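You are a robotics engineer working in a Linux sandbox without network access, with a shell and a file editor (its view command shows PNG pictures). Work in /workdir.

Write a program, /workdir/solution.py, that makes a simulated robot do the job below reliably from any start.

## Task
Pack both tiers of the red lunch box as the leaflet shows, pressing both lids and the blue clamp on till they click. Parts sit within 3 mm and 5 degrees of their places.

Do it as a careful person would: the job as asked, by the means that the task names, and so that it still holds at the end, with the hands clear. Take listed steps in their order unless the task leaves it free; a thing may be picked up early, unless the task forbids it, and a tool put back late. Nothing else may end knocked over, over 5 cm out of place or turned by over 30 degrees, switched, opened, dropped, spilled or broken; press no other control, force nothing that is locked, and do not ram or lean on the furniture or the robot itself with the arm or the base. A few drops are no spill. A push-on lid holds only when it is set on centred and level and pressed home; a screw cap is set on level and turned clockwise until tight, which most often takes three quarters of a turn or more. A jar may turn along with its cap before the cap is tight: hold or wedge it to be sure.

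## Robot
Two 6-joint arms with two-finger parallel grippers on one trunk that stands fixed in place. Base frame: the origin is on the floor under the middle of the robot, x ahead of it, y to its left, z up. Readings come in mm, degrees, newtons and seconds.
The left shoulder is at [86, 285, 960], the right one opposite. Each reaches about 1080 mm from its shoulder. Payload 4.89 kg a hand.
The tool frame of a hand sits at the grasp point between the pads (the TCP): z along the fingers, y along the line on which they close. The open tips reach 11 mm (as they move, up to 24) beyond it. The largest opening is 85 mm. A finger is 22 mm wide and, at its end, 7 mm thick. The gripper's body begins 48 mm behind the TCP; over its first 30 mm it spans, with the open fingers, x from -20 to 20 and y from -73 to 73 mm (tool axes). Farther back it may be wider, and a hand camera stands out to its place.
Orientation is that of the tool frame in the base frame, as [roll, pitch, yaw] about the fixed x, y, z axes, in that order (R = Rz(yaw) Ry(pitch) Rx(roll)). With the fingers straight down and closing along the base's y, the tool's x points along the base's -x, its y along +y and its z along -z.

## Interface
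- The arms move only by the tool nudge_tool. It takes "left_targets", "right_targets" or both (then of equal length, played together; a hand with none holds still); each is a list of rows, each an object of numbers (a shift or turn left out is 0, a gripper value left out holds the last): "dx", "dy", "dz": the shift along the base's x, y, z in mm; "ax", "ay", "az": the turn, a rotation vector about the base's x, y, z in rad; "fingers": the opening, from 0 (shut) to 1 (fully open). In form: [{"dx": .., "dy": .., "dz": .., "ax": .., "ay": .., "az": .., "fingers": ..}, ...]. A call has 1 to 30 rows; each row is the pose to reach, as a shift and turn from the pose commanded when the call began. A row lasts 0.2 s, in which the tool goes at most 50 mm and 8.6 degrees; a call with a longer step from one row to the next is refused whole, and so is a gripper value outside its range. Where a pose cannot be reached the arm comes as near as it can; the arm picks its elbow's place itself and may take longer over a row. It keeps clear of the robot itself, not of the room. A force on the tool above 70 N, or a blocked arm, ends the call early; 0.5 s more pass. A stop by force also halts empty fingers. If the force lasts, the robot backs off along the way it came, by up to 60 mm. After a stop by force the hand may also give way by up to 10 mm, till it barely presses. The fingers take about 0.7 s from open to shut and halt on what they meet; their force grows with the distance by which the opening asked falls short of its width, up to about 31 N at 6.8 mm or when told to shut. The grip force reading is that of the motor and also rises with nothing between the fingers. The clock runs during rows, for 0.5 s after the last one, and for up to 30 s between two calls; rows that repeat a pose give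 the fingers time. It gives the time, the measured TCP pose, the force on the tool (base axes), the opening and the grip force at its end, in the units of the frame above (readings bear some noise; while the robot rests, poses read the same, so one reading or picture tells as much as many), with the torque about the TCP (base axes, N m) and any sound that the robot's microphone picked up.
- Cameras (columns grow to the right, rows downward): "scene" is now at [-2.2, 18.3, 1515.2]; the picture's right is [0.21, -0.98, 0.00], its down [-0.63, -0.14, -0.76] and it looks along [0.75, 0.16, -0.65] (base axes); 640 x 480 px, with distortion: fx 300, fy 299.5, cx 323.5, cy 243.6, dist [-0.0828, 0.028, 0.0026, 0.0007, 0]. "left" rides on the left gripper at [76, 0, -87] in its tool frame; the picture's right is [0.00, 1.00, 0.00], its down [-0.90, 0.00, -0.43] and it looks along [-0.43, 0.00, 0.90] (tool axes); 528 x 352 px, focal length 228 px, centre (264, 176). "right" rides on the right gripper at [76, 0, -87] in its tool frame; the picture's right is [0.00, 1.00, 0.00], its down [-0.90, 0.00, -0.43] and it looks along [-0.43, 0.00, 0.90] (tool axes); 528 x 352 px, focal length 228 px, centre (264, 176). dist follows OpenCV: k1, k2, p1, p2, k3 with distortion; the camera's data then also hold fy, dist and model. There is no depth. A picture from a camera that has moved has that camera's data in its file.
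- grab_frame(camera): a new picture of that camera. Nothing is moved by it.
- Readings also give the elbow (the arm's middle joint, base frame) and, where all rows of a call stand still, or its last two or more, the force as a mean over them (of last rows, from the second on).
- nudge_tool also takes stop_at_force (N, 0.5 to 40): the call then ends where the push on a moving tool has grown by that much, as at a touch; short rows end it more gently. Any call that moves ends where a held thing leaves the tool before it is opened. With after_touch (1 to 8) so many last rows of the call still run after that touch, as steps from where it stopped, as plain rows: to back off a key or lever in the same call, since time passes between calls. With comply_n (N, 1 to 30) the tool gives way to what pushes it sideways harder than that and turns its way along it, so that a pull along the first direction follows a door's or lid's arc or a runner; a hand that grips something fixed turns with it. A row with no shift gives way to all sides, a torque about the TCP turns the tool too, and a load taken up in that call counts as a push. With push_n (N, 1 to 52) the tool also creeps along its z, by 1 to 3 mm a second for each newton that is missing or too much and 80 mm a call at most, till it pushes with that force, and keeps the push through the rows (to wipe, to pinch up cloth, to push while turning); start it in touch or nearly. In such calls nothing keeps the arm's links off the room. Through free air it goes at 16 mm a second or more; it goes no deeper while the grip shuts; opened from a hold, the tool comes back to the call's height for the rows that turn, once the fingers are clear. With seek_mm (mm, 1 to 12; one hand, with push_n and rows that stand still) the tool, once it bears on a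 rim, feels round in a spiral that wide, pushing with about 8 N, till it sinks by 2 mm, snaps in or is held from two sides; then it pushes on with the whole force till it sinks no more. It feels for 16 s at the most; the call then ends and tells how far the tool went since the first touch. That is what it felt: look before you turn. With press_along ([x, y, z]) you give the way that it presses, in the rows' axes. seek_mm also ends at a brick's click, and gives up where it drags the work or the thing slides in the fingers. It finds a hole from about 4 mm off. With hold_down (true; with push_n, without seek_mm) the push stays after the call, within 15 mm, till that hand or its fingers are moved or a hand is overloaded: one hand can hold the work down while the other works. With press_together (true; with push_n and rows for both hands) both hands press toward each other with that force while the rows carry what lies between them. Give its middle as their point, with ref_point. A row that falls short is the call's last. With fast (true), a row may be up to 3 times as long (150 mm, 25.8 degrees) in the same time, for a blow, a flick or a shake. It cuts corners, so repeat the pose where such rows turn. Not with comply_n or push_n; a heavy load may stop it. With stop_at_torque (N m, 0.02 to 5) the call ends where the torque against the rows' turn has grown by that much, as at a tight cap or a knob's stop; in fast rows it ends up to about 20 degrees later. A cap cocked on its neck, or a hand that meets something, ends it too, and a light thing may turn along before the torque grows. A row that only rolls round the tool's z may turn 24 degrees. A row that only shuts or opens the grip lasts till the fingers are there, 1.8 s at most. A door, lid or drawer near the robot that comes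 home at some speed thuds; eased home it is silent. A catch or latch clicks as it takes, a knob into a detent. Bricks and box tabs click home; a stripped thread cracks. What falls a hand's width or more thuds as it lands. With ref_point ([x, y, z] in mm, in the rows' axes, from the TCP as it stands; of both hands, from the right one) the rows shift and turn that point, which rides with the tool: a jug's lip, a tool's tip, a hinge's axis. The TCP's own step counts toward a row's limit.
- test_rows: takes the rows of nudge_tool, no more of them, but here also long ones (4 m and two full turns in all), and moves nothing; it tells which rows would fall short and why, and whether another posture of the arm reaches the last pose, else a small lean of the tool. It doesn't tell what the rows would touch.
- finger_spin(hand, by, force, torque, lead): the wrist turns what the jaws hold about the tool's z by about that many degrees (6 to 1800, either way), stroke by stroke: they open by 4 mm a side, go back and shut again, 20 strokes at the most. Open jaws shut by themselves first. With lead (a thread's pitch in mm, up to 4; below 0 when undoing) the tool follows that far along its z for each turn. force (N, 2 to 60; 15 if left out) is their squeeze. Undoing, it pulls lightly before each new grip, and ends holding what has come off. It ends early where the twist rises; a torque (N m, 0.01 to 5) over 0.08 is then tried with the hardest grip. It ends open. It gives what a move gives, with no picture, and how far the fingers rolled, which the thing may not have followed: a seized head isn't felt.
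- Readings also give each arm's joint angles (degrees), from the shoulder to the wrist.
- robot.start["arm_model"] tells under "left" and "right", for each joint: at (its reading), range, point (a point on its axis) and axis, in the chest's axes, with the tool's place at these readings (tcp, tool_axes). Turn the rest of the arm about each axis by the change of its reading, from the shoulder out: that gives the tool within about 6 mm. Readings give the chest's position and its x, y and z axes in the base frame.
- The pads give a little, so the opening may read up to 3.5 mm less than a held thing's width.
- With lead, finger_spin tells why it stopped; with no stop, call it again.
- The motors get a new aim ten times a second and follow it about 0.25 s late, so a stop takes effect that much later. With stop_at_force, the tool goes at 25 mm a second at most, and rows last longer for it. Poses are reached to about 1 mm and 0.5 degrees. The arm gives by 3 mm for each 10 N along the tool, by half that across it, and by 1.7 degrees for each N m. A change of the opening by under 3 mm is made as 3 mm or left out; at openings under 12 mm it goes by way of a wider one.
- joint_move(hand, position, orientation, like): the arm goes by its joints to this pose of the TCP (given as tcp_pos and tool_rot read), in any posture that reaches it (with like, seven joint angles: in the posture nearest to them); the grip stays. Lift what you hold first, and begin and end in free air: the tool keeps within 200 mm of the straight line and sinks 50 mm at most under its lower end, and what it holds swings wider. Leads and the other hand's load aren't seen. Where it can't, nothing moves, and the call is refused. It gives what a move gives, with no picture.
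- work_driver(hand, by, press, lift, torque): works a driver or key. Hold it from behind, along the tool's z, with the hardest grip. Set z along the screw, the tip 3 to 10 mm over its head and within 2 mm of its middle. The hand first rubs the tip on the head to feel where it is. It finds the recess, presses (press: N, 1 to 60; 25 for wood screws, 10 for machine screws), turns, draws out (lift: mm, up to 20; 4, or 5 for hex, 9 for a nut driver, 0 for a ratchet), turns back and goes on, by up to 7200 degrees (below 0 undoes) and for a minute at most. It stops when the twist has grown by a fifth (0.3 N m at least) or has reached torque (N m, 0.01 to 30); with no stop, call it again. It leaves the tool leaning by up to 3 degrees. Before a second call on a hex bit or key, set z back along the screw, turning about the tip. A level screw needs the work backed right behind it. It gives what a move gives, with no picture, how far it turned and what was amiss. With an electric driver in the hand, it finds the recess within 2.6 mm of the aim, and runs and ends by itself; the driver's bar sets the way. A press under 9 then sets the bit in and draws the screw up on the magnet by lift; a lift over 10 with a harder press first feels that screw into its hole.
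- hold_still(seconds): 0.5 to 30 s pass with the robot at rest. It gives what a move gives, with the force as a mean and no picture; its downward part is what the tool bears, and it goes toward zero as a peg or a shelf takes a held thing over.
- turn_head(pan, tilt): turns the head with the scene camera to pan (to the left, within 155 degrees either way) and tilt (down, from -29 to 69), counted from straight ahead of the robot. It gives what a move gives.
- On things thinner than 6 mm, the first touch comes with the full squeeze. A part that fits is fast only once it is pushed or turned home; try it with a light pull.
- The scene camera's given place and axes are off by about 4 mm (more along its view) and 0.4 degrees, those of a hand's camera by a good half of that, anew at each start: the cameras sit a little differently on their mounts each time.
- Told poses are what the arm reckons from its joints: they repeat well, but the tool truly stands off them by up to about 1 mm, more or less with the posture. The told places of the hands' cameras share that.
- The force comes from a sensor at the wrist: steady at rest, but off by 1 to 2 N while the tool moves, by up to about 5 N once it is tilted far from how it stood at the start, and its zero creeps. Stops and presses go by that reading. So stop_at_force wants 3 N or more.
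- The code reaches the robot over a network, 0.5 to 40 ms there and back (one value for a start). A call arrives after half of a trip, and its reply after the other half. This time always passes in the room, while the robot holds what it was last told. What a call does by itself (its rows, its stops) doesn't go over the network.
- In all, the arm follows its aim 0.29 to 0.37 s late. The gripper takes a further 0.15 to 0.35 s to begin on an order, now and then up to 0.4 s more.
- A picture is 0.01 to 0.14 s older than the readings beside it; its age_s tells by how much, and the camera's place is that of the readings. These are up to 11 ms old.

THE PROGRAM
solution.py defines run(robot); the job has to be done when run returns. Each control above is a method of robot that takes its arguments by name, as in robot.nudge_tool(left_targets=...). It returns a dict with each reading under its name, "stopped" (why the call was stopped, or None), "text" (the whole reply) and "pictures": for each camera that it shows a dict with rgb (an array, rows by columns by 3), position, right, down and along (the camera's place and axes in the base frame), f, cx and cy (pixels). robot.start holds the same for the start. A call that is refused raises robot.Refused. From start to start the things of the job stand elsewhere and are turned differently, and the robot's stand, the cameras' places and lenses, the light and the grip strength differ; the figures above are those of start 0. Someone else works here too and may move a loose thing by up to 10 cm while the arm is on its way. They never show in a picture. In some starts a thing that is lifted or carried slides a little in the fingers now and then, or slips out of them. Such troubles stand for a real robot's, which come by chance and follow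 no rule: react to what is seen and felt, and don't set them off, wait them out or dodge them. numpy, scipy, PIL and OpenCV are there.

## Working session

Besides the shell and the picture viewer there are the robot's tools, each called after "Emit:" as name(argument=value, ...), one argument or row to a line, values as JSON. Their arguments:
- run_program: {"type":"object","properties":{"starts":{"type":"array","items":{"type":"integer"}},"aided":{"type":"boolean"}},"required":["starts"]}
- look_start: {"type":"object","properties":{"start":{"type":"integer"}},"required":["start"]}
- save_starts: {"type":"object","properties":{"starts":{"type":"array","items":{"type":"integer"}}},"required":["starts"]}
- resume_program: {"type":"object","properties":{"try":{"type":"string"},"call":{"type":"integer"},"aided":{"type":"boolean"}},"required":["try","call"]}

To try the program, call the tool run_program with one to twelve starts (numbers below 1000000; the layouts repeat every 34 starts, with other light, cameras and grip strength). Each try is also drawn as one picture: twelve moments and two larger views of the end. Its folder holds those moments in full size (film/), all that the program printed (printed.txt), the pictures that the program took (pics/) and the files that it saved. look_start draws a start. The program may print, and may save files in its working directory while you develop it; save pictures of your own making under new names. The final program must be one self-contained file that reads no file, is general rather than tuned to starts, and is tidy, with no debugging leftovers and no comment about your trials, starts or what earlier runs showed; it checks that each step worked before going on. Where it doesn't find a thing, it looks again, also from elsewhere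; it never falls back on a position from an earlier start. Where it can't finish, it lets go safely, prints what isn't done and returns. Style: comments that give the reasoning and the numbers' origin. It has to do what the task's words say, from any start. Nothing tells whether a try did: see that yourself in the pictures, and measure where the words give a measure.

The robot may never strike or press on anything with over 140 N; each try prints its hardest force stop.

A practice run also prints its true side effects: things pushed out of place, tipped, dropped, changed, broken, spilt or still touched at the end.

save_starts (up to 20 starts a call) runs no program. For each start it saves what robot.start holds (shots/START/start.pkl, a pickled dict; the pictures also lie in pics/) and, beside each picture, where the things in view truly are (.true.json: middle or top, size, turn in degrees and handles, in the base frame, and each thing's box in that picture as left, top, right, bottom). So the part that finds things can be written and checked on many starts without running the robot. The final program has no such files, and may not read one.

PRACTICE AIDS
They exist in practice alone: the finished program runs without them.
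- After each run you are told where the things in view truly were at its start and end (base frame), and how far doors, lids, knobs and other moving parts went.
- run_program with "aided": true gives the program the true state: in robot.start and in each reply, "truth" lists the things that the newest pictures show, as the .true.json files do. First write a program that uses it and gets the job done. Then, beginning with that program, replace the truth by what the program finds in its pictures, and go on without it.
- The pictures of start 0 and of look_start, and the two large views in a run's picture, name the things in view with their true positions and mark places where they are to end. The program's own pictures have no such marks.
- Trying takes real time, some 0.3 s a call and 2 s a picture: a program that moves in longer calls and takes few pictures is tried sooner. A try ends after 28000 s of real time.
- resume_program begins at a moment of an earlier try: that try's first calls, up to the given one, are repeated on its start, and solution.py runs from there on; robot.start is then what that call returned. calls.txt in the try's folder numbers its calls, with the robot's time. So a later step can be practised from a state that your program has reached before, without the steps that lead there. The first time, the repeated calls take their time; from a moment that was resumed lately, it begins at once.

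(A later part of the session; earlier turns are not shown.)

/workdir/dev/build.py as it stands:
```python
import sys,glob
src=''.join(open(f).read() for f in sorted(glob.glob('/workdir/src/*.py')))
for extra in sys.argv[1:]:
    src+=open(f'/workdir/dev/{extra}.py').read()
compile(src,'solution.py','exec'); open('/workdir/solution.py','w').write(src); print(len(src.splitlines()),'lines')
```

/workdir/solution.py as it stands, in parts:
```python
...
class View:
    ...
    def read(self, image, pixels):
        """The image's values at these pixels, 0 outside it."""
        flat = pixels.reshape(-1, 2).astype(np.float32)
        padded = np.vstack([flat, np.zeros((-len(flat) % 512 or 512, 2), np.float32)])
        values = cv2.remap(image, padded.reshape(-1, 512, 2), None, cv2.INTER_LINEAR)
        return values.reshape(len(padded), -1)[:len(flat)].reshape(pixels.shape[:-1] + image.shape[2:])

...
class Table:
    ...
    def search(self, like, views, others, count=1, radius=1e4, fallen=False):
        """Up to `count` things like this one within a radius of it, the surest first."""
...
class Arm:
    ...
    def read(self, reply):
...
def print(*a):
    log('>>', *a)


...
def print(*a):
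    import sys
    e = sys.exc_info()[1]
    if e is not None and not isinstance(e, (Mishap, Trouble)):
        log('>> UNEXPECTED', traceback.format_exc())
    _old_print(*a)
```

```bash
cd /workdir/src && cat d_table.py | sed -n '1,26p;60,484p'
```

```text
# -------------------------------------------------------- what is on the table

CELL = 4.0              # of the maps of the table
MAP = block(np.arange(460, 1100, CELL), np.arange(-800, 840, CELL), [0]).reshape(160, -1, 3)
STOCK = ((BOX, 1), (LID, 1), (TIER, 1), (INNER_LID, 1), (CLAMP, 1), (DIVIDER, 1), (SALAD, 1), (STEW, 1),
         (OMELETTE, 2), (TOAST, 2), (ROLL, 3), (TOMATO, 2), (SAUSAGE, 2), (BROCCOLI, 2))
FOUND = 0.3             # the least support of a thing that is really there
OUTLINED = 0.42         # the same for the weakest support of a big part
SURE = 0.5              # food that is fitted rightly in close views mostly has more
TOPPLED = 62            # the tilt of a floret that lies on its side
FLORET_RESTS = np.array([np.eye(3), turn(X * 180)] + [turn(Z * a) @ turn(X * TOPPLED) for a in range(0, 360, 10)])
# What the edges leave open: a roll is nearly round, and toast may be fitted to its neighbour's edge.
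SESAME_TRIALS = {shape: np.array([pose(axes=turn(X * a) @ turn(Z * b)) @ pose(shift)
                                  for a in range(0, 360, step) for b in (0, 180) for shift in shifts])
                 for shape, step, shifts in ((ROLL, 2, [0 * X]),
                                             (TOAST, 90, block(np.arange(-2, 2.1), np.arange(-6, 6.1, 0.75), [0])))}


def on_map(values, points):
    """A map's values at these points."""
    cells = np.clip(((points - MAP[0, 0])[..., :2] / CELL).round().astype(int), 0, np.array(values.shape) - 1)
    return values[cells[..., 0], cells[..., 1]]


def squared(axes):
    """The nearest orientation with one of the part's own axes upright."""
    k = np.argmax(np.abs(axes[2]))
    return turn_onto(axes[:, k] * np.sign(axes[2, k]), Z) @ axes


def intrusion(thing, others):
    """How deep a small part in this pose would cut into what is packed, or into the box's walls."""
    points, depths = moved(thing.pose, np.vstack([thing.shape.sparse[:, :3] * share for share in (1, 0.5)])), [0]
    for other in others:
        if other.packed and 'flat' not in (thing.shape.form, other.shape.form):
            planes = other.shape.planes[0]
            depths.append(-(moved(inverse(other.pose), points) @ planes[:, :3].T + planes[:, 3]).max(1).min())
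        elif other.shape is BOX and thing.packed and thing.shape.radius < 60:
            depths.append((np.abs(moved(inverse(other.pose), points)[:, :2]) - (83, 49)).max())
    return max(depths)


class Table:
    """The table and all things on it, as learned from pictures."""

    def __init__(self):
        self.edge = None        # points along the table's edge
        self.inside = None      # map: distance from that edge
        self.board = None
        self.things = []

    def of(self, shape):
        return [thing for thing in self.things if thing.shape is shape]

    def without(self, *things):
        return [thing for thing in self.things if thing not in things]

    def ground(self, points):
        """The height of the table or the board under the points."""
        return TABLE + 2 * BOARD.half[2] * (self.board.covers(points) if self.board else 0 * points[..., 0])

    def floor(self, thing, points):
        """The height at which the thing would rest at these points.  A small one may
        have fallen into any of the box's parts, a big one onto the box."""
        if thing.packed or thing.shape is BOARD:
            return thing.level + 0 * points[..., 0]
        level, small = self.ground(points), thing.shape.radius < 60
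        for other in self.things:
            if other.shape in FLOORS and (small or other.packed):
                height = FLOORS[other.shape] - other.shape.half[2] if small else other.shape.half[2]
                level = np.maximum(level, (other.middle[2] + height) * other.covers(points))
        return level

    def room(self, things):
        """A map of the distance to these things, the board's edge and the table's."""
        taken = ((self.inside == 0) | (np.abs(self.board.inset(MAP)) < 2)).astype(np.uint8)
        for thing in things:
            cells = ((thing.corners() - MAP[0, 0])[:, 1::-1] / CELL).round().astype(np.int32)
            cv2.fillConvexPoly(taken, cv2.convexHull(cells), 1)
        return ndimage.distance_transform_edt(1 - taken) * CELL

    def space(self, thing, place, ignored=()):
        """The space around a thing when it is in this pose."""
        others = self.without(thing, *ignored)
        there = Thing(thing.shape, place)
        rim = max([other.corners()[:, 2].max() for other in others
                   if other.shape.form == 'flat' and other.shape is not LEAFLET and other.covers(there.middle)] + [TABLE])
        return Space(self, others, there.corners()[:, 2].min(), rim)

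    # ---- searching

    def evidence(self, view, shape, others):
        """Per pixel, how much it looks like the shape and whether it counts at all:
        known things of a similar colour say nothing about what is behind them."""
        value = view.colour(shape.colour)
        alike = {shape.colour}.union(*[group for group in LOOK_ALIKES if shape.colour in group])
        label = np.full_like(value, 2)
        view.paint(label, self.edge, 0)
        for other in sorted(others, key=lambda thing: thing.corners()[:, 2].min()):
            known = other.shape is LEAFLET or other.shape.colour in alike or shape is BOARD
            for points in other.shape.outline:
                if other.shape in FLOORS:       # nor do its walls; only its opening shows anything
                    view.paint(label, moved(other.pose, points), 2)
                    points = points[points[:, 2] == points[:, 2].max()]
                view.paint(label, moved(other.pose, points), 2 if known else int(other.shape is BOARD))
        label = cv2.dilate(label, disc(3))
        if shape is TOAST:
            value = np.where(label == 1, np.maximum(view.colour('crust'), value // 4), value)
        weight = view.free * (label < 2)
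        return np.dstack([value / np.float32(255) * weight, weight]).astype(np.float32)

    @staticmethod
    def votes(points, views, images):
        """The share of views in which each point has the colour; near views count more."""
        total = 0
        for view, image in zip(views, images):
            nearness = 300 ** 2 / ((points - view.eye) ** 2).sum(-1, keepdims=True)
            total = total + view.read(image, view.project(points)) * nearness
        return total[..., 0] / (total[..., 1] + 0.15)

    def candidates(self, thing, views, images, radius):
        """Spots around the thing where there is a patch of its colour and size."""
        shape = thing.shape
        apart = np.linalg.norm(MAP[..., :2] - thing.middle[:2], axis=2)
        allowed = (self.inside > 0) & (apart < radius + shape.radius)
        points = MAP[allowed]
        points[:, 2] = self.floor(thing, points) + np.percentile(shape.skin[:, 2], 70) + shape.half[2]
        votes = np.zeros(allowed.shape)
        votes[allowed] = self.votes(points, views, images)
        size = np.sqrt(shape.half[0] * shape.half[1]) / CELL
        inner, outer = (ndimage.gaussian_filter(votes, k * size) / (ndimage.gaussian_filter(1.0 * allowed, k * size) + 0.01)
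                        for k in (0.5, 1.3))
        votes = inner - outer
        peaks = (votes == ndimage.maximum_filter(votes, int(2.2 * shape.half[:2].mean() / CELL) | 1))
        peaks &= (votes > max(0.02, 0.3 * votes.max())) & allowed
        spots = MAP[peaks][np.argsort(-votes[peaks])]
        spots[:, 2] = self.floor(thing, spots) + shape.half[2]
        return spots

    def rough_poses(self, shape, views, images, spot, fallen):
        """The poses near a spot that best keep the shape within its colour in all views."""
        cell = float(np.clip(shape.radius / 22, 1.5, 4))
        span = np.array([1.3 * shape.radius + 12] * 2 + [shape.radius + 12 if fallen else shape.half[2] + 16])
        count = (2 * span / cell).astype(int)
        grid = self.votes(np.indices(count).transpose(1, 2, 3, 0) * cell + spot - span, views, images)
        axes = np.array(orientations(shape, fallen))
        points = shape.sparse[:60 if len(axes) > 400 else 150, :3] @ axes.transpose(0, 2, 1)
        places = np.tile(spot, (len(axes), 1))
        steps = block((-1, 0, 1), (-1, 0, 1), (-1, 0, 1) if fallen else (0,))
        for stride in (4, 4, 2, 2, 1):
            trials = places[:, None] + steps * stride * cell
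            cloud = trials[:, :, None] + points[:, None]
            floor = self.ground(cloud) if fallen else spot[2] - shape.half[2]
            sunk = (floor - cloud[..., 2]).max(-1)
            lift = np.maximum(sunk, 0) if fallen else sunk
            cloud[..., 2] += lift[..., None]
            trials[..., 2] += lift
            index = np.clip(((cloud - spot + span) / cell + 0.5).astype(int), 0, count - 1)
            merit = ndimage.gaussian_filter(grid, stride / 3)[index[..., 0], index[..., 1], index[..., 2]].mean(-1)
            places, merit = trials[np.arange(len(axes)), merit.argmax(1)], merit.max(1)
            keep = np.argsort(-merit)[:max(90, 2 * len(axes) // 3)]
            axes, points, places = axes[keep], points[keep], places[keep]
        poses = []
        for candidate in sorted(map(pose, places, axes), key=lambda place: -self.overlap(shape, place, views, images)):
            if len(poses) < 5 and all(mismatch(shape, candidate, other) > 20 for other in poses):
                poses.append(candidate)
        return poses

    @staticmethod
    def overlap(shape, place, views, images):
        """The pixels of its colour that a shape would cover, less the other ones."""
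        total = 0.0
        for view, image in zip(views, images):
            cover = np.zeros(image.shape[:2], np.uint8)
            for points in shape.outline:
                view.paint(cover, moved(place, points), 1)
            x, y, wide, high = cv2.boundingRect(cover)
            window = np.s_[y:y + high, x:x + wide]
            total += image[window][cover[window] > 0].sum(0) @ (2.5, -1)
        return total

    def settled(self, thing):
        """The nearest pose in which the thing lies flat on what is under it."""
        axes = np.eye(3) if thing.shape.form == 'round' else squared(thing.pose[:3, :3])
        if thing.shape is BROCCOLI:
            axes = FLORET_RESTS[np.argmax(FLORET_RESTS[:, :, 2] @ thing.pose[:3, 2])]
        elif thing.shape is ROLL and abs(axes[2, 0]) < 0.5:
            # It is round enough to stay turned about its length.
            rolled = heading((axes.T @ thing.pose[:3, :3])[1:, 1])
            axes = axes @ turn(X * rolled * (abs(rolled) > 4.5))
        depth = (thing.shape.corners @ axes[2]).min()
        return pose(np.r_[thing.middle[:2], self.floor(thing, thing.middle) - depth], axes)

    def may_lean(self, thing, others):
        """Whether the thing is close enough to another, or to the board's edge, to lean on it."""
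        cloud = thing.cloud()
        near = [other.cloud() for other in others if other is not self.board and not other.packed
                and length(other.middle - thing.middle) < other.shape.radius + thing.shape.radius + 3]
        return (any(cKDTree(points).query(cloud)[0].min() < 3 for points in near)
                or np.abs(self.board.inset(cloud)).min() < 3)

    def refine(self, thing, views, others, starts):
        """Fits the thing from each of the poses and keeps the best.  Lying flat is
        likelier than leaning, and can be measured better, so it gets a bonus: a
        large one where there is nothing to lean on."""
        def attempt(start, prior, reaches, if_flat):
            thing.pose = start
            if prior is RESTING:
                thing.pose = self.settled(thing)
            fit([thing], views, [prior], others, reaches)
            cloud = thing.cloud()
            under = thing.level if thing.packed else self.ground(cloud)
            sunk = np.minimum(under - cloud[:, 2], np.abs(self.board.inset(cloud))).max()
            score = support(thing, views, others) / (1 + max(intrusion(thing, others) - 2.5, 0) / 2)
            score *= on_map(self.inside, thing.middle) > 0
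            # Nothing here is thin enough to prop a part up by less than 3 mm.
            propped = np.abs(thing.corners() - moved(self.settled(thing), thing.shape.corners))[:, 2].max() > 3
            bonus = 1 if propped else if_flat * (1 if prior is not RESTING or self.may_lean(thing, others) else 1.3)
            if thing.shape is OMELETTE and thing.packed and angle(thing.pose[:3, 2], top) < 30:
                bonus *= 1.35       # on its side it looks much the same, but it seldom tumbles
            if thing.shape in SESAME:
                bonus *= 1 + strewn(thing.shape, np.array(twins(thing.shape, thing.pose)), views, others).max() / 3
            return score * bonus / (1 + max(sunk - 1.5, 0) / 8), score, thing.pose

        def best(results):
            _, thing.score, thing.pose = max(results, key=lambda result: result[0])

        top = thing.pose[:3, 2]
        best([attempt(start, leeway(6, 12), (6, 4, 3, 2, 1.5), 1.08) for start in starts])
        reaches = (1.5, 1.5) if thing.shape is TOAST else (4, 3, 2, 1.5)
        best([attempt(start, prior, reaches, bonus) for start in self.right_side_up(thing, views, others, top)
              for prior, bonus in ((leeway(4, 8), 0.7), (RESTING, 1.08))])

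    def right_side_up(self, thing, views, others, top):
        """The outline does not tell which side of a food is its top.  These are its
        poses with z through the top; `top` is what was believed so far."""
        if thing.shape is TOMATO:
            return [pose(thing.middle)]
        if thing.shape is BROCCOLI:
            merit = crowned(thing, views, others, FLORET_RESTS[:, :, 2])
            return [pose(thing.middle, FLORET_RESTS[k]) for k in {0, np.argmax(merit)}]
        if thing.shape in SESAME:
            poses = np.vstack([start @ SESAME_TRIALS[thing.shape] for start in (thing.pose, self.settled(thing))])
            flat = np.cos(4 * np.arctan2(poses[:, 2, 1], poses[:, 2, 2]))
            aside = np.linalg.norm(poses[:, :3, 3] - thing.middle, axis=1)
            likely = 0.05 * flat + (0.25 if thing.packed else 0.07) * poses[:, :3, 2] @ top - aside / 60
            return [poses[np.argmax(strewn(thing.shape, poses, views, others) + likely)]]
        if thing.shape.form != 'long' and thing.shape is not DIVIDER:
            return [thing.pose]
        if thing.shape is SAUSAGE:
            return [pose(thing.middle, turn(Z * heading(thing.pose[:3, 0])) @ turn(Y * (angle(thing.pose[:3, 0], Z) - 90)))]
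        sides = [thing.pose @ pose(axes=turn(X * a)) for a in (0, 90, 180, 270)]
        # Top and bottom look alike; one that tumbled points away from where it came from.
        likely = top + Z + 0.3 * unit(thing.middle - (self.board.middle if thing.origin is None else thing.origin))
        return [max(sides[k::2], key=lambda side: side[:3, 2] @ likely) for k in range(1 + (thing.shape is OMELETTE))]

    def search(self, like, views, others, count=1, radius=1e4, fallen=False):
        """Up to `count` things like this one within a radius of it, the surest first."""
        shape, found = like.shape, []
        images = [self.evidence(view, shape, others) for view in views]
        for spot in self.candidates(like, views, images, radius)[:count + 5]:
            best = sorted((k for k, view in enumerate(views) if view.read(view.free, view.project(spot)) > 0),
                          key=lambda k: length(views[k].eye - spot))[:6]
            if not best:
                continue
            close = [views[k] for k in best]
            starts = self.rough_poses(shape, close, [images[k] for k in best], spot, fallen or shape.form != 'flat')
            thing = copy.copy(like)
            self.refine(thing, close, others, starts + [pose(spot, like.pose[:3, :3])])
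            if thing.score < SURE and shape.form == 'long':
                thing = max(thing, self.comb(like, spot, close, others), key=lambda thing: thing.score)
            found.append(thing)
            if sum(thing.score > 0.6 for thing in found) >= count:
                break
        kept = []
        for thing in sorted(found, key=lambda thing: -thing.score):
            if thing.score > FOUND and all(length(thing.middle - other.middle) > 1.5 * shape.half.min() + 3
                                           for other in kept + others if other.shape.form == shape.form):
                kept.append(thing)
        return kept[:count]

    # ---- keeping track

    def shift(self, thing, place):
        """Notes a thing's new pose.  What is packed goes along with the box's parts."""
        motion = place @ inverse(thing.pose)
        for other in self.things:
            if other is thing or (other.packed and thing.packed and thing.shape in FLOORS):
                other.pose = motion @ other.pose

    def follow(self, base, views, *ignored):
        """Measures a part of the box again; returns whether it is still about where it was."""
        others, results = self.without(base, *ignored), []
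        for shift in (0 * X, 10 * X, -10 * X, 10 * Y, -10 * Y, 35 * X, -35 * X):
            again = Thing(base.shape, base.pose @ pose(shift))
            fit([again], views, [RESTING], others, (9, 6, 4, 3, 2, 1.5))
            score = weakest_support(again, views, others)
            results.append((score - 0.14 * (length(again.middle - base.middle) > 3), again.pose))
            if score > 0.62:
                break
        base.score, place = max(results, key=lambda result: result[0])
        if base.score > OUTLINED:
            self.shift(base, place)
        return base.score > OUTLINED

    def locate(self, thing, views, radius):
        """Finds a thing again within a radius of where it was; returns whether it did."""
        others, again = self.without(thing), copy.copy(thing)
        if radius > 1e3:        # it may have been taken for something else
            others = others[:2] + [other for other in others[2:]
                                   if other.packed or other.score > SURE or other.shape is thing.shape]
        # An edge may be taken for one beside it: the other side of a rim, or a neighbour's.
        step = 6 if thing.shape.form == 'flat' else 4 * thing.packed
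        self.refine(again, views, others, [thing.pose @ pose(step * way) for way in (0 * X, X, -X, Y, -Y) if step or not way.any()])
        again.score += 0.02
        found = [again] + self.search(thing, views, others, 1, radius)
        if again.score < 0.6 and thing.shape.form == 'flat' and thing.shape is not BOX:     # it may have fallen over
            found += self.search(thing, views, others, 1, radius, fallen=True)
        best = max(found, key=lambda other: other.score)
        if best.score < SURE and thing.shape.form == 'long' and len(views) < 5:
            spot = (best if best.score > FOUND else thing).middle
            best = max(best, self.comb(thing, spot, views, others), key=lambda other: other.score)
        if best.score > FOUND:
            thing.score = best.score
            self.shift(thing, max(twins(thing.shape, best.pose), key=lambda twin: twin[:3, 0] @ thing.pose[:3, 0]))
        return best.score > FOUND

    def comb(self, like, spot, views, others):
        """Tries many poses around a spot by their edges alone.  Colour can mislead: toast
        has that of the board, and rice in the shade that of the table."""
        trials = []
        for shift, yaw in itertools.product([0 * X] + [turn(Z * a) @ X * 9 for a in range(0, 360, 60)], range(0, 180, 20)):
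            trial = copy.copy(like)
            trial.pose = pose(spot + shift, turn(Z * yaw))
            trial.pose = self.settled(trial)
            fit([trial], views, [RESTING], others, (8, 5, 3, 2))
            trials.append((support(trial, views, others), trial.pose))
        self.refine(trial, views, others, [place for _, place in sorted(trials, key=lambda result: -result[0])[:3]])
        return trial

    def notice(self, views, subject):
        """Checks that the other things in view are still where they were."""
        if subject.packed and subject.shape is not BOX:
            self.follow(max((thing for thing in self.without(subject) if thing.packed and thing.shape in FLOORS),
                            key=lambda thing: thing.middle[2]), views)
        for thing in self.without(subject)[2:]:
            others = self.without(thing)
            if not thing.packed and in_view(thing, views, others) and support(thing, views, others) < 0.15:
                self.locate(thing, views, 120)

    # ---- the first survey

    def patch(self, colour, views, height, allowed):
        """A map of the patches of a colour on a level plane that are wider than a hand."""
        images = [np.dstack([view.colour(colour) / 255 * view.free, view.free]).astype(np.float32) for view in views]
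        mask = (self.votes(MAP + Z * height, views, images) > 0.55) & allowed
        mask = ndimage.binary_opening(ndimage.binary_fill_holes(mask), disc(15))
        cores = ndimage.binary_erosion(mask, disc(25))
        if not cores.any():
            raise Trouble(f'nothing of the colour "{colour}" is in view')
        return ndimage.binary_propagation(cores, mask=mask)

    def find_furniture(self, views):
        """Finds the table's edges, the board and the leaflet."""
        top = np.zeros(MAP.shape[:2], np.uint8)
        bare = np.argwhere(self.patch('table', views, TABLE, True))
        cv2.fillConvexPoly(top, cv2.convexHull(bare[:, ::-1].astype(np.int32)), 1)
        self.inside = ndimage.distance_transform_edt(np.pad(top, 1))[1:-1, 1:-1] * CELL
        self.edge = MAP[self.inside == CELL] + Z * TABLE

        wood = MAP[self.patch('wood', views, TABLE + 12, self.inside > 8)]
        middle, _, yaw = cv2.minAreaRect(wood[:, :2].astype(np.float32))
        self.board = self.best_resting(BOARD, views, [pose((*middle, TABLE + 6), turn(Z * (yaw + a)))
                                                      for a in (0, 90)])

        # The leaflet stands at the back and faces the robot: try all places there.
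        white = [np.dstack([(view.colour('white') / 255 - view.colour('table') / 255) * view.free, view.free])
                 .astype(np.float32) for view in views]
        sheet = block(np.linspace(-200, 200, 17), [0], (-143, -135, -156, -164)) @ turn(X * 30)
        signs = np.tile((1, 1, -1, -1), 17)     # white above its lower edge, table below
        starts = [pose((x, y, TABLE + LEAFLET.half[2]), turn(Z * (yaw - 90)))
                  for x in range(980, 1200, 8) for y in range(-300, 301, 12) for yaw in (-8, -4, 0, 4, 8)]
        merit = self.votes(np.array([moved(start, sheet) for start in starts]), views, white) @ signs
        self.things = [self.board, self.best_resting(LEAFLET, views, [starts[np.argmax(merit)]])]
        self.inside[self.things[1].inset(MAP) > -12] = 0       # its pictures and edges are not to pass for parts

    @staticmethod
    def best_resting(shape, views, starts):
        things = [Thing(shape, start) for start in starts]
        for thing in things:
            fit([thing], views, [RESTING], reaches=(12, 8, 5, 3, 2))
            thing.score = support(thing, views, [])
        return max(things, key=lambda thing: thing.score)

    def find_stock(self, views, stock=STOCK):
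        """Looks for the parts that are still missing; returns the names of those not found."""
        missing = []
        for shape, count in stock:
            for fallen in (False, True) if shape.form == 'flat' else (True,):
                if len(self.of(shape)) < count:
                    self.things += self.search(Thing(shape, pose()), views, self.things,
                                               count - len(self.of(shape)), fallen=fallen)
            missing += [shape.name] * (count - len(self.of(shape)))
        return missing

    def face_box(self, views):
        """Turns the box's x toward the end that has the pale ribs for the divider."""
        box = self.of(BOX)[0]

        def paleness(place):
            points = moved(place, block((17.5, 34.2), (-46.5, 46.5), np.arange(-12, 13, 2)))
            colours = []
            for view in views:
                pixels = view.project(points)
                seen = (view.read(view.free, pixels) > 0) & ~hidden(points, view.eye, self.things)
                colours.append(view.read(view.rgb, pixels[seen]))
            red, green, _ = np.vstack(colours).T
            return np.mean(green / np.maximum(red, 20))

        box.pose = max(twins(BOX, box.pose), key=paleness)

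    def calibrate(self, all_views):
        """Finds each camera's mounting errors from all the things in its views together."""
        for camera in dict.fromkeys(view.camera for view in all_views):
            views = [view for view in all_views if view.camera is camera]
            things = [thing for thing in self.things if thing.shape is not LEAFLET
                      and sum(view.read(view.free, view.project(thing.middle)) for view in views) > 1]
            priors = []
            for thing in things:
                flat = self.settled(thing)
                resting = mismatch(thing.shape, flat, thing.pose) < 0.5
                thing.pose = flat if resting else thing.pose
                priors.append(RESTING if resting else leeway(4, 6))
            fit(things, views, priors, self.without(*things), (4, 3, 2, 1.5), camera)

    def take_stock(self, views):
        """Finds everything.  The big parts first serve to calibrate the cameras,
        which the search for the small ones needs."""
        self.find_furniture(views)
        self.find_stock(views, STOCK[:4])
        self.calibrate(views)
        self.things = self.things[:2]
        missing = self.find_stock(views)
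        self.calibrate(views)
        return missing


# The heights of the floors over the bottoms of these parts.
FLOORS = {BOX: 4.0, INNER_LID: 2.5, TIER: 8.7, LID: 9.7}
```

```bash
cd /workdir/src && awk 'length>120{print FILENAME":"FNR": "$0}' *.py; cd ../dev; python build.py; python - <<'EOF'
import ast,collections,re
src=open('/workdir/solution.py').read(); t=ast.parse(src)
loads=collections.Counter(n.id for n in ast.walk(t) if isinstance(n,ast.Name) and isinstance(n.ctx,ast.Load))
attrs=collections.Counter(n.attr for n in ast.walk(t) if isinstance(n,ast.Attribute) and isinstance(n.ctx,ast.Load))
for n in ast.walk(t):
    if isinstance(n,(ast.FunctionDef,ast.ClassDef)) and not loads[n.name]+attrs[n.name] and not n.name.startswith('__'): print('unused def',n.name)
    if isinstance(n,ast.Attribute) and isinstance(n.ctx,ast.Store) and not attrs[n.attr]: print('unused attr',n.attr)
    if isinstance(n,ast.FunctionDef):
        l={m.id for m in ast.walk(n) if isinstance(m,ast.Name) and isinstance(m.ctx,ast.Load)}
        for m in ast.walk(n):
            if isinstance(m,ast.Name) and isinstance(m.ctx,ast.Store) and m.id not in l and m.id!='_': print('unused local',n.name,m.id)
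        for a in n.args.args:
            if a.arg not in l and a.arg!='self': print('unused arg',n.name,a.arg)
for n in t.body:
    if isinstance(n,ast.Assign):
        for m in ast.walk(n.targets[0]):
            if isinstance(m,ast.Name) and not loads[m.id]: print('unused global',m.id)
print([l for l in src.splitlines() if re.search(r'(#|""").*\b(trial|trials|run|runs|debug|TODO|start \d)\b',l)])
EOF
```

```text
d_table.py:122:                    if other.shape.form == 'flat' and other.shape is not LEAFLET and other.covers(there.middle)] + [TABLE])
d_table.py:166:         inner, outer = (ndimage.gaussian_filter(votes, k * size) / (ndimage.gaussian_filter(1.0 * allowed, k * size) + 0.01)
d_table.py:286:             return [pose(thing.middle, turn(Z * heading(thing.pose[:3, 0])) @ turn(Y * (angle(thing.pose[:3, 0], Z) - 90)))]
d_table.py:349:         self.refine(again, views, others, [thing.pose @ pose(step * way) for way in (0 * X, X, -X, Y, -Y) if step or not way.any()])
d_table.py:367:         for shift, yaw in itertools.product([0 * X] + [turn(Z * a) @ X * 9 for a in range(0, 360, 60)], range(0, 180, 20)):
f_plan.py:43:         grip for spot in block((-47.25, 47.25), (-3.5, 3.5), [0]) for grip in pinch(spot, X, 2.1, 0, (0,), 90, 12, (-11, 11))]
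f_plan.py:127:         take = End(arm, here, thing.shape, [(place, cost + shuffle()) for place, cost in starts_for(thing)], grips, True)
f_plan.py:187:         goals.append((pose(spot + Z * height, axes), rolls[roll] + 12 * max(axes[0, 2] + 0.5 * bool(roll), 0) + 8 * again))
f_plan.py:198:     for way in sorted((turn(Z * a) @ X for a in range(0, 360, 30)), key=lambda way: -on_map(merit, thing.middle + 50 * way)):
f_plan.py:250:     local = np.einsum('pji,pnj->pni', options[:, :3, :3], np.array([thing.middle for thing in food]) - options[:, None, :3, 3])
f_plan.py:251:     in_way = (np.abs(local[..., :2]) < BOX.half[:2] + np.array([thing.shape.radius + 4 for thing in food])[:, None]).all(-1)
f_plan.py:252:     travel = np.linalg.norm(options[:, :3, 3] - box.middle, axis=1) + 30 * np.linalg.norm(options[:, :3, 0] - box.pose[:3, 0], axis=1)
f_plan.py:253:     cost = travel + 60 * in_way.sum(1) + 4 * np.maximum(18 - gaps, 0) + np.where(spare > 15, 0, 300 - 10 * spare) + 1e4 * (gaps < 8)
g_job.py:130:         return self.use(max(self.arms, key=lambda arm: min(spare_reach(arm, thing.middle), 60) + 25 * (arm is self.active)))
g_job.py:203:                 fit([thing], [view], [leeway((3, 0.7, 1), (0.3, 5, 1), arm.tool[:3, :3], pivot)], others, (10, 6, 4, 3, 2, 1.5))
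g_job.py:268:                 and self.table.space(thing, goal).shaft(move.arm, goal @ move.grip.tool, move.grip.width + SNUG) > -0.5):
g_job.py:438:             self.carry(thing, self.aside(thing, self.arms, [Thing(BOX, goal @ pose(shift)) for shift in block((-12, 12), (-12, 12), [0])]))
g_job.py:440:             self.carry(box, best_move(self.arms, box, [(goal, 0)], self.table.space(box, box.pose), self.table.space(box, goal)))
g_job.py:496:             loose = [thing for thing in self.table.of(place.shape) if all(thing is not other.thing for other in self.places)]
2369 lines
unused def run
['        """The tool pose in which a ray of the camera starts at the eye, and runs with this', '    """The leaflet\'s steps in their order.  x runs along the box toward the end with the']
```

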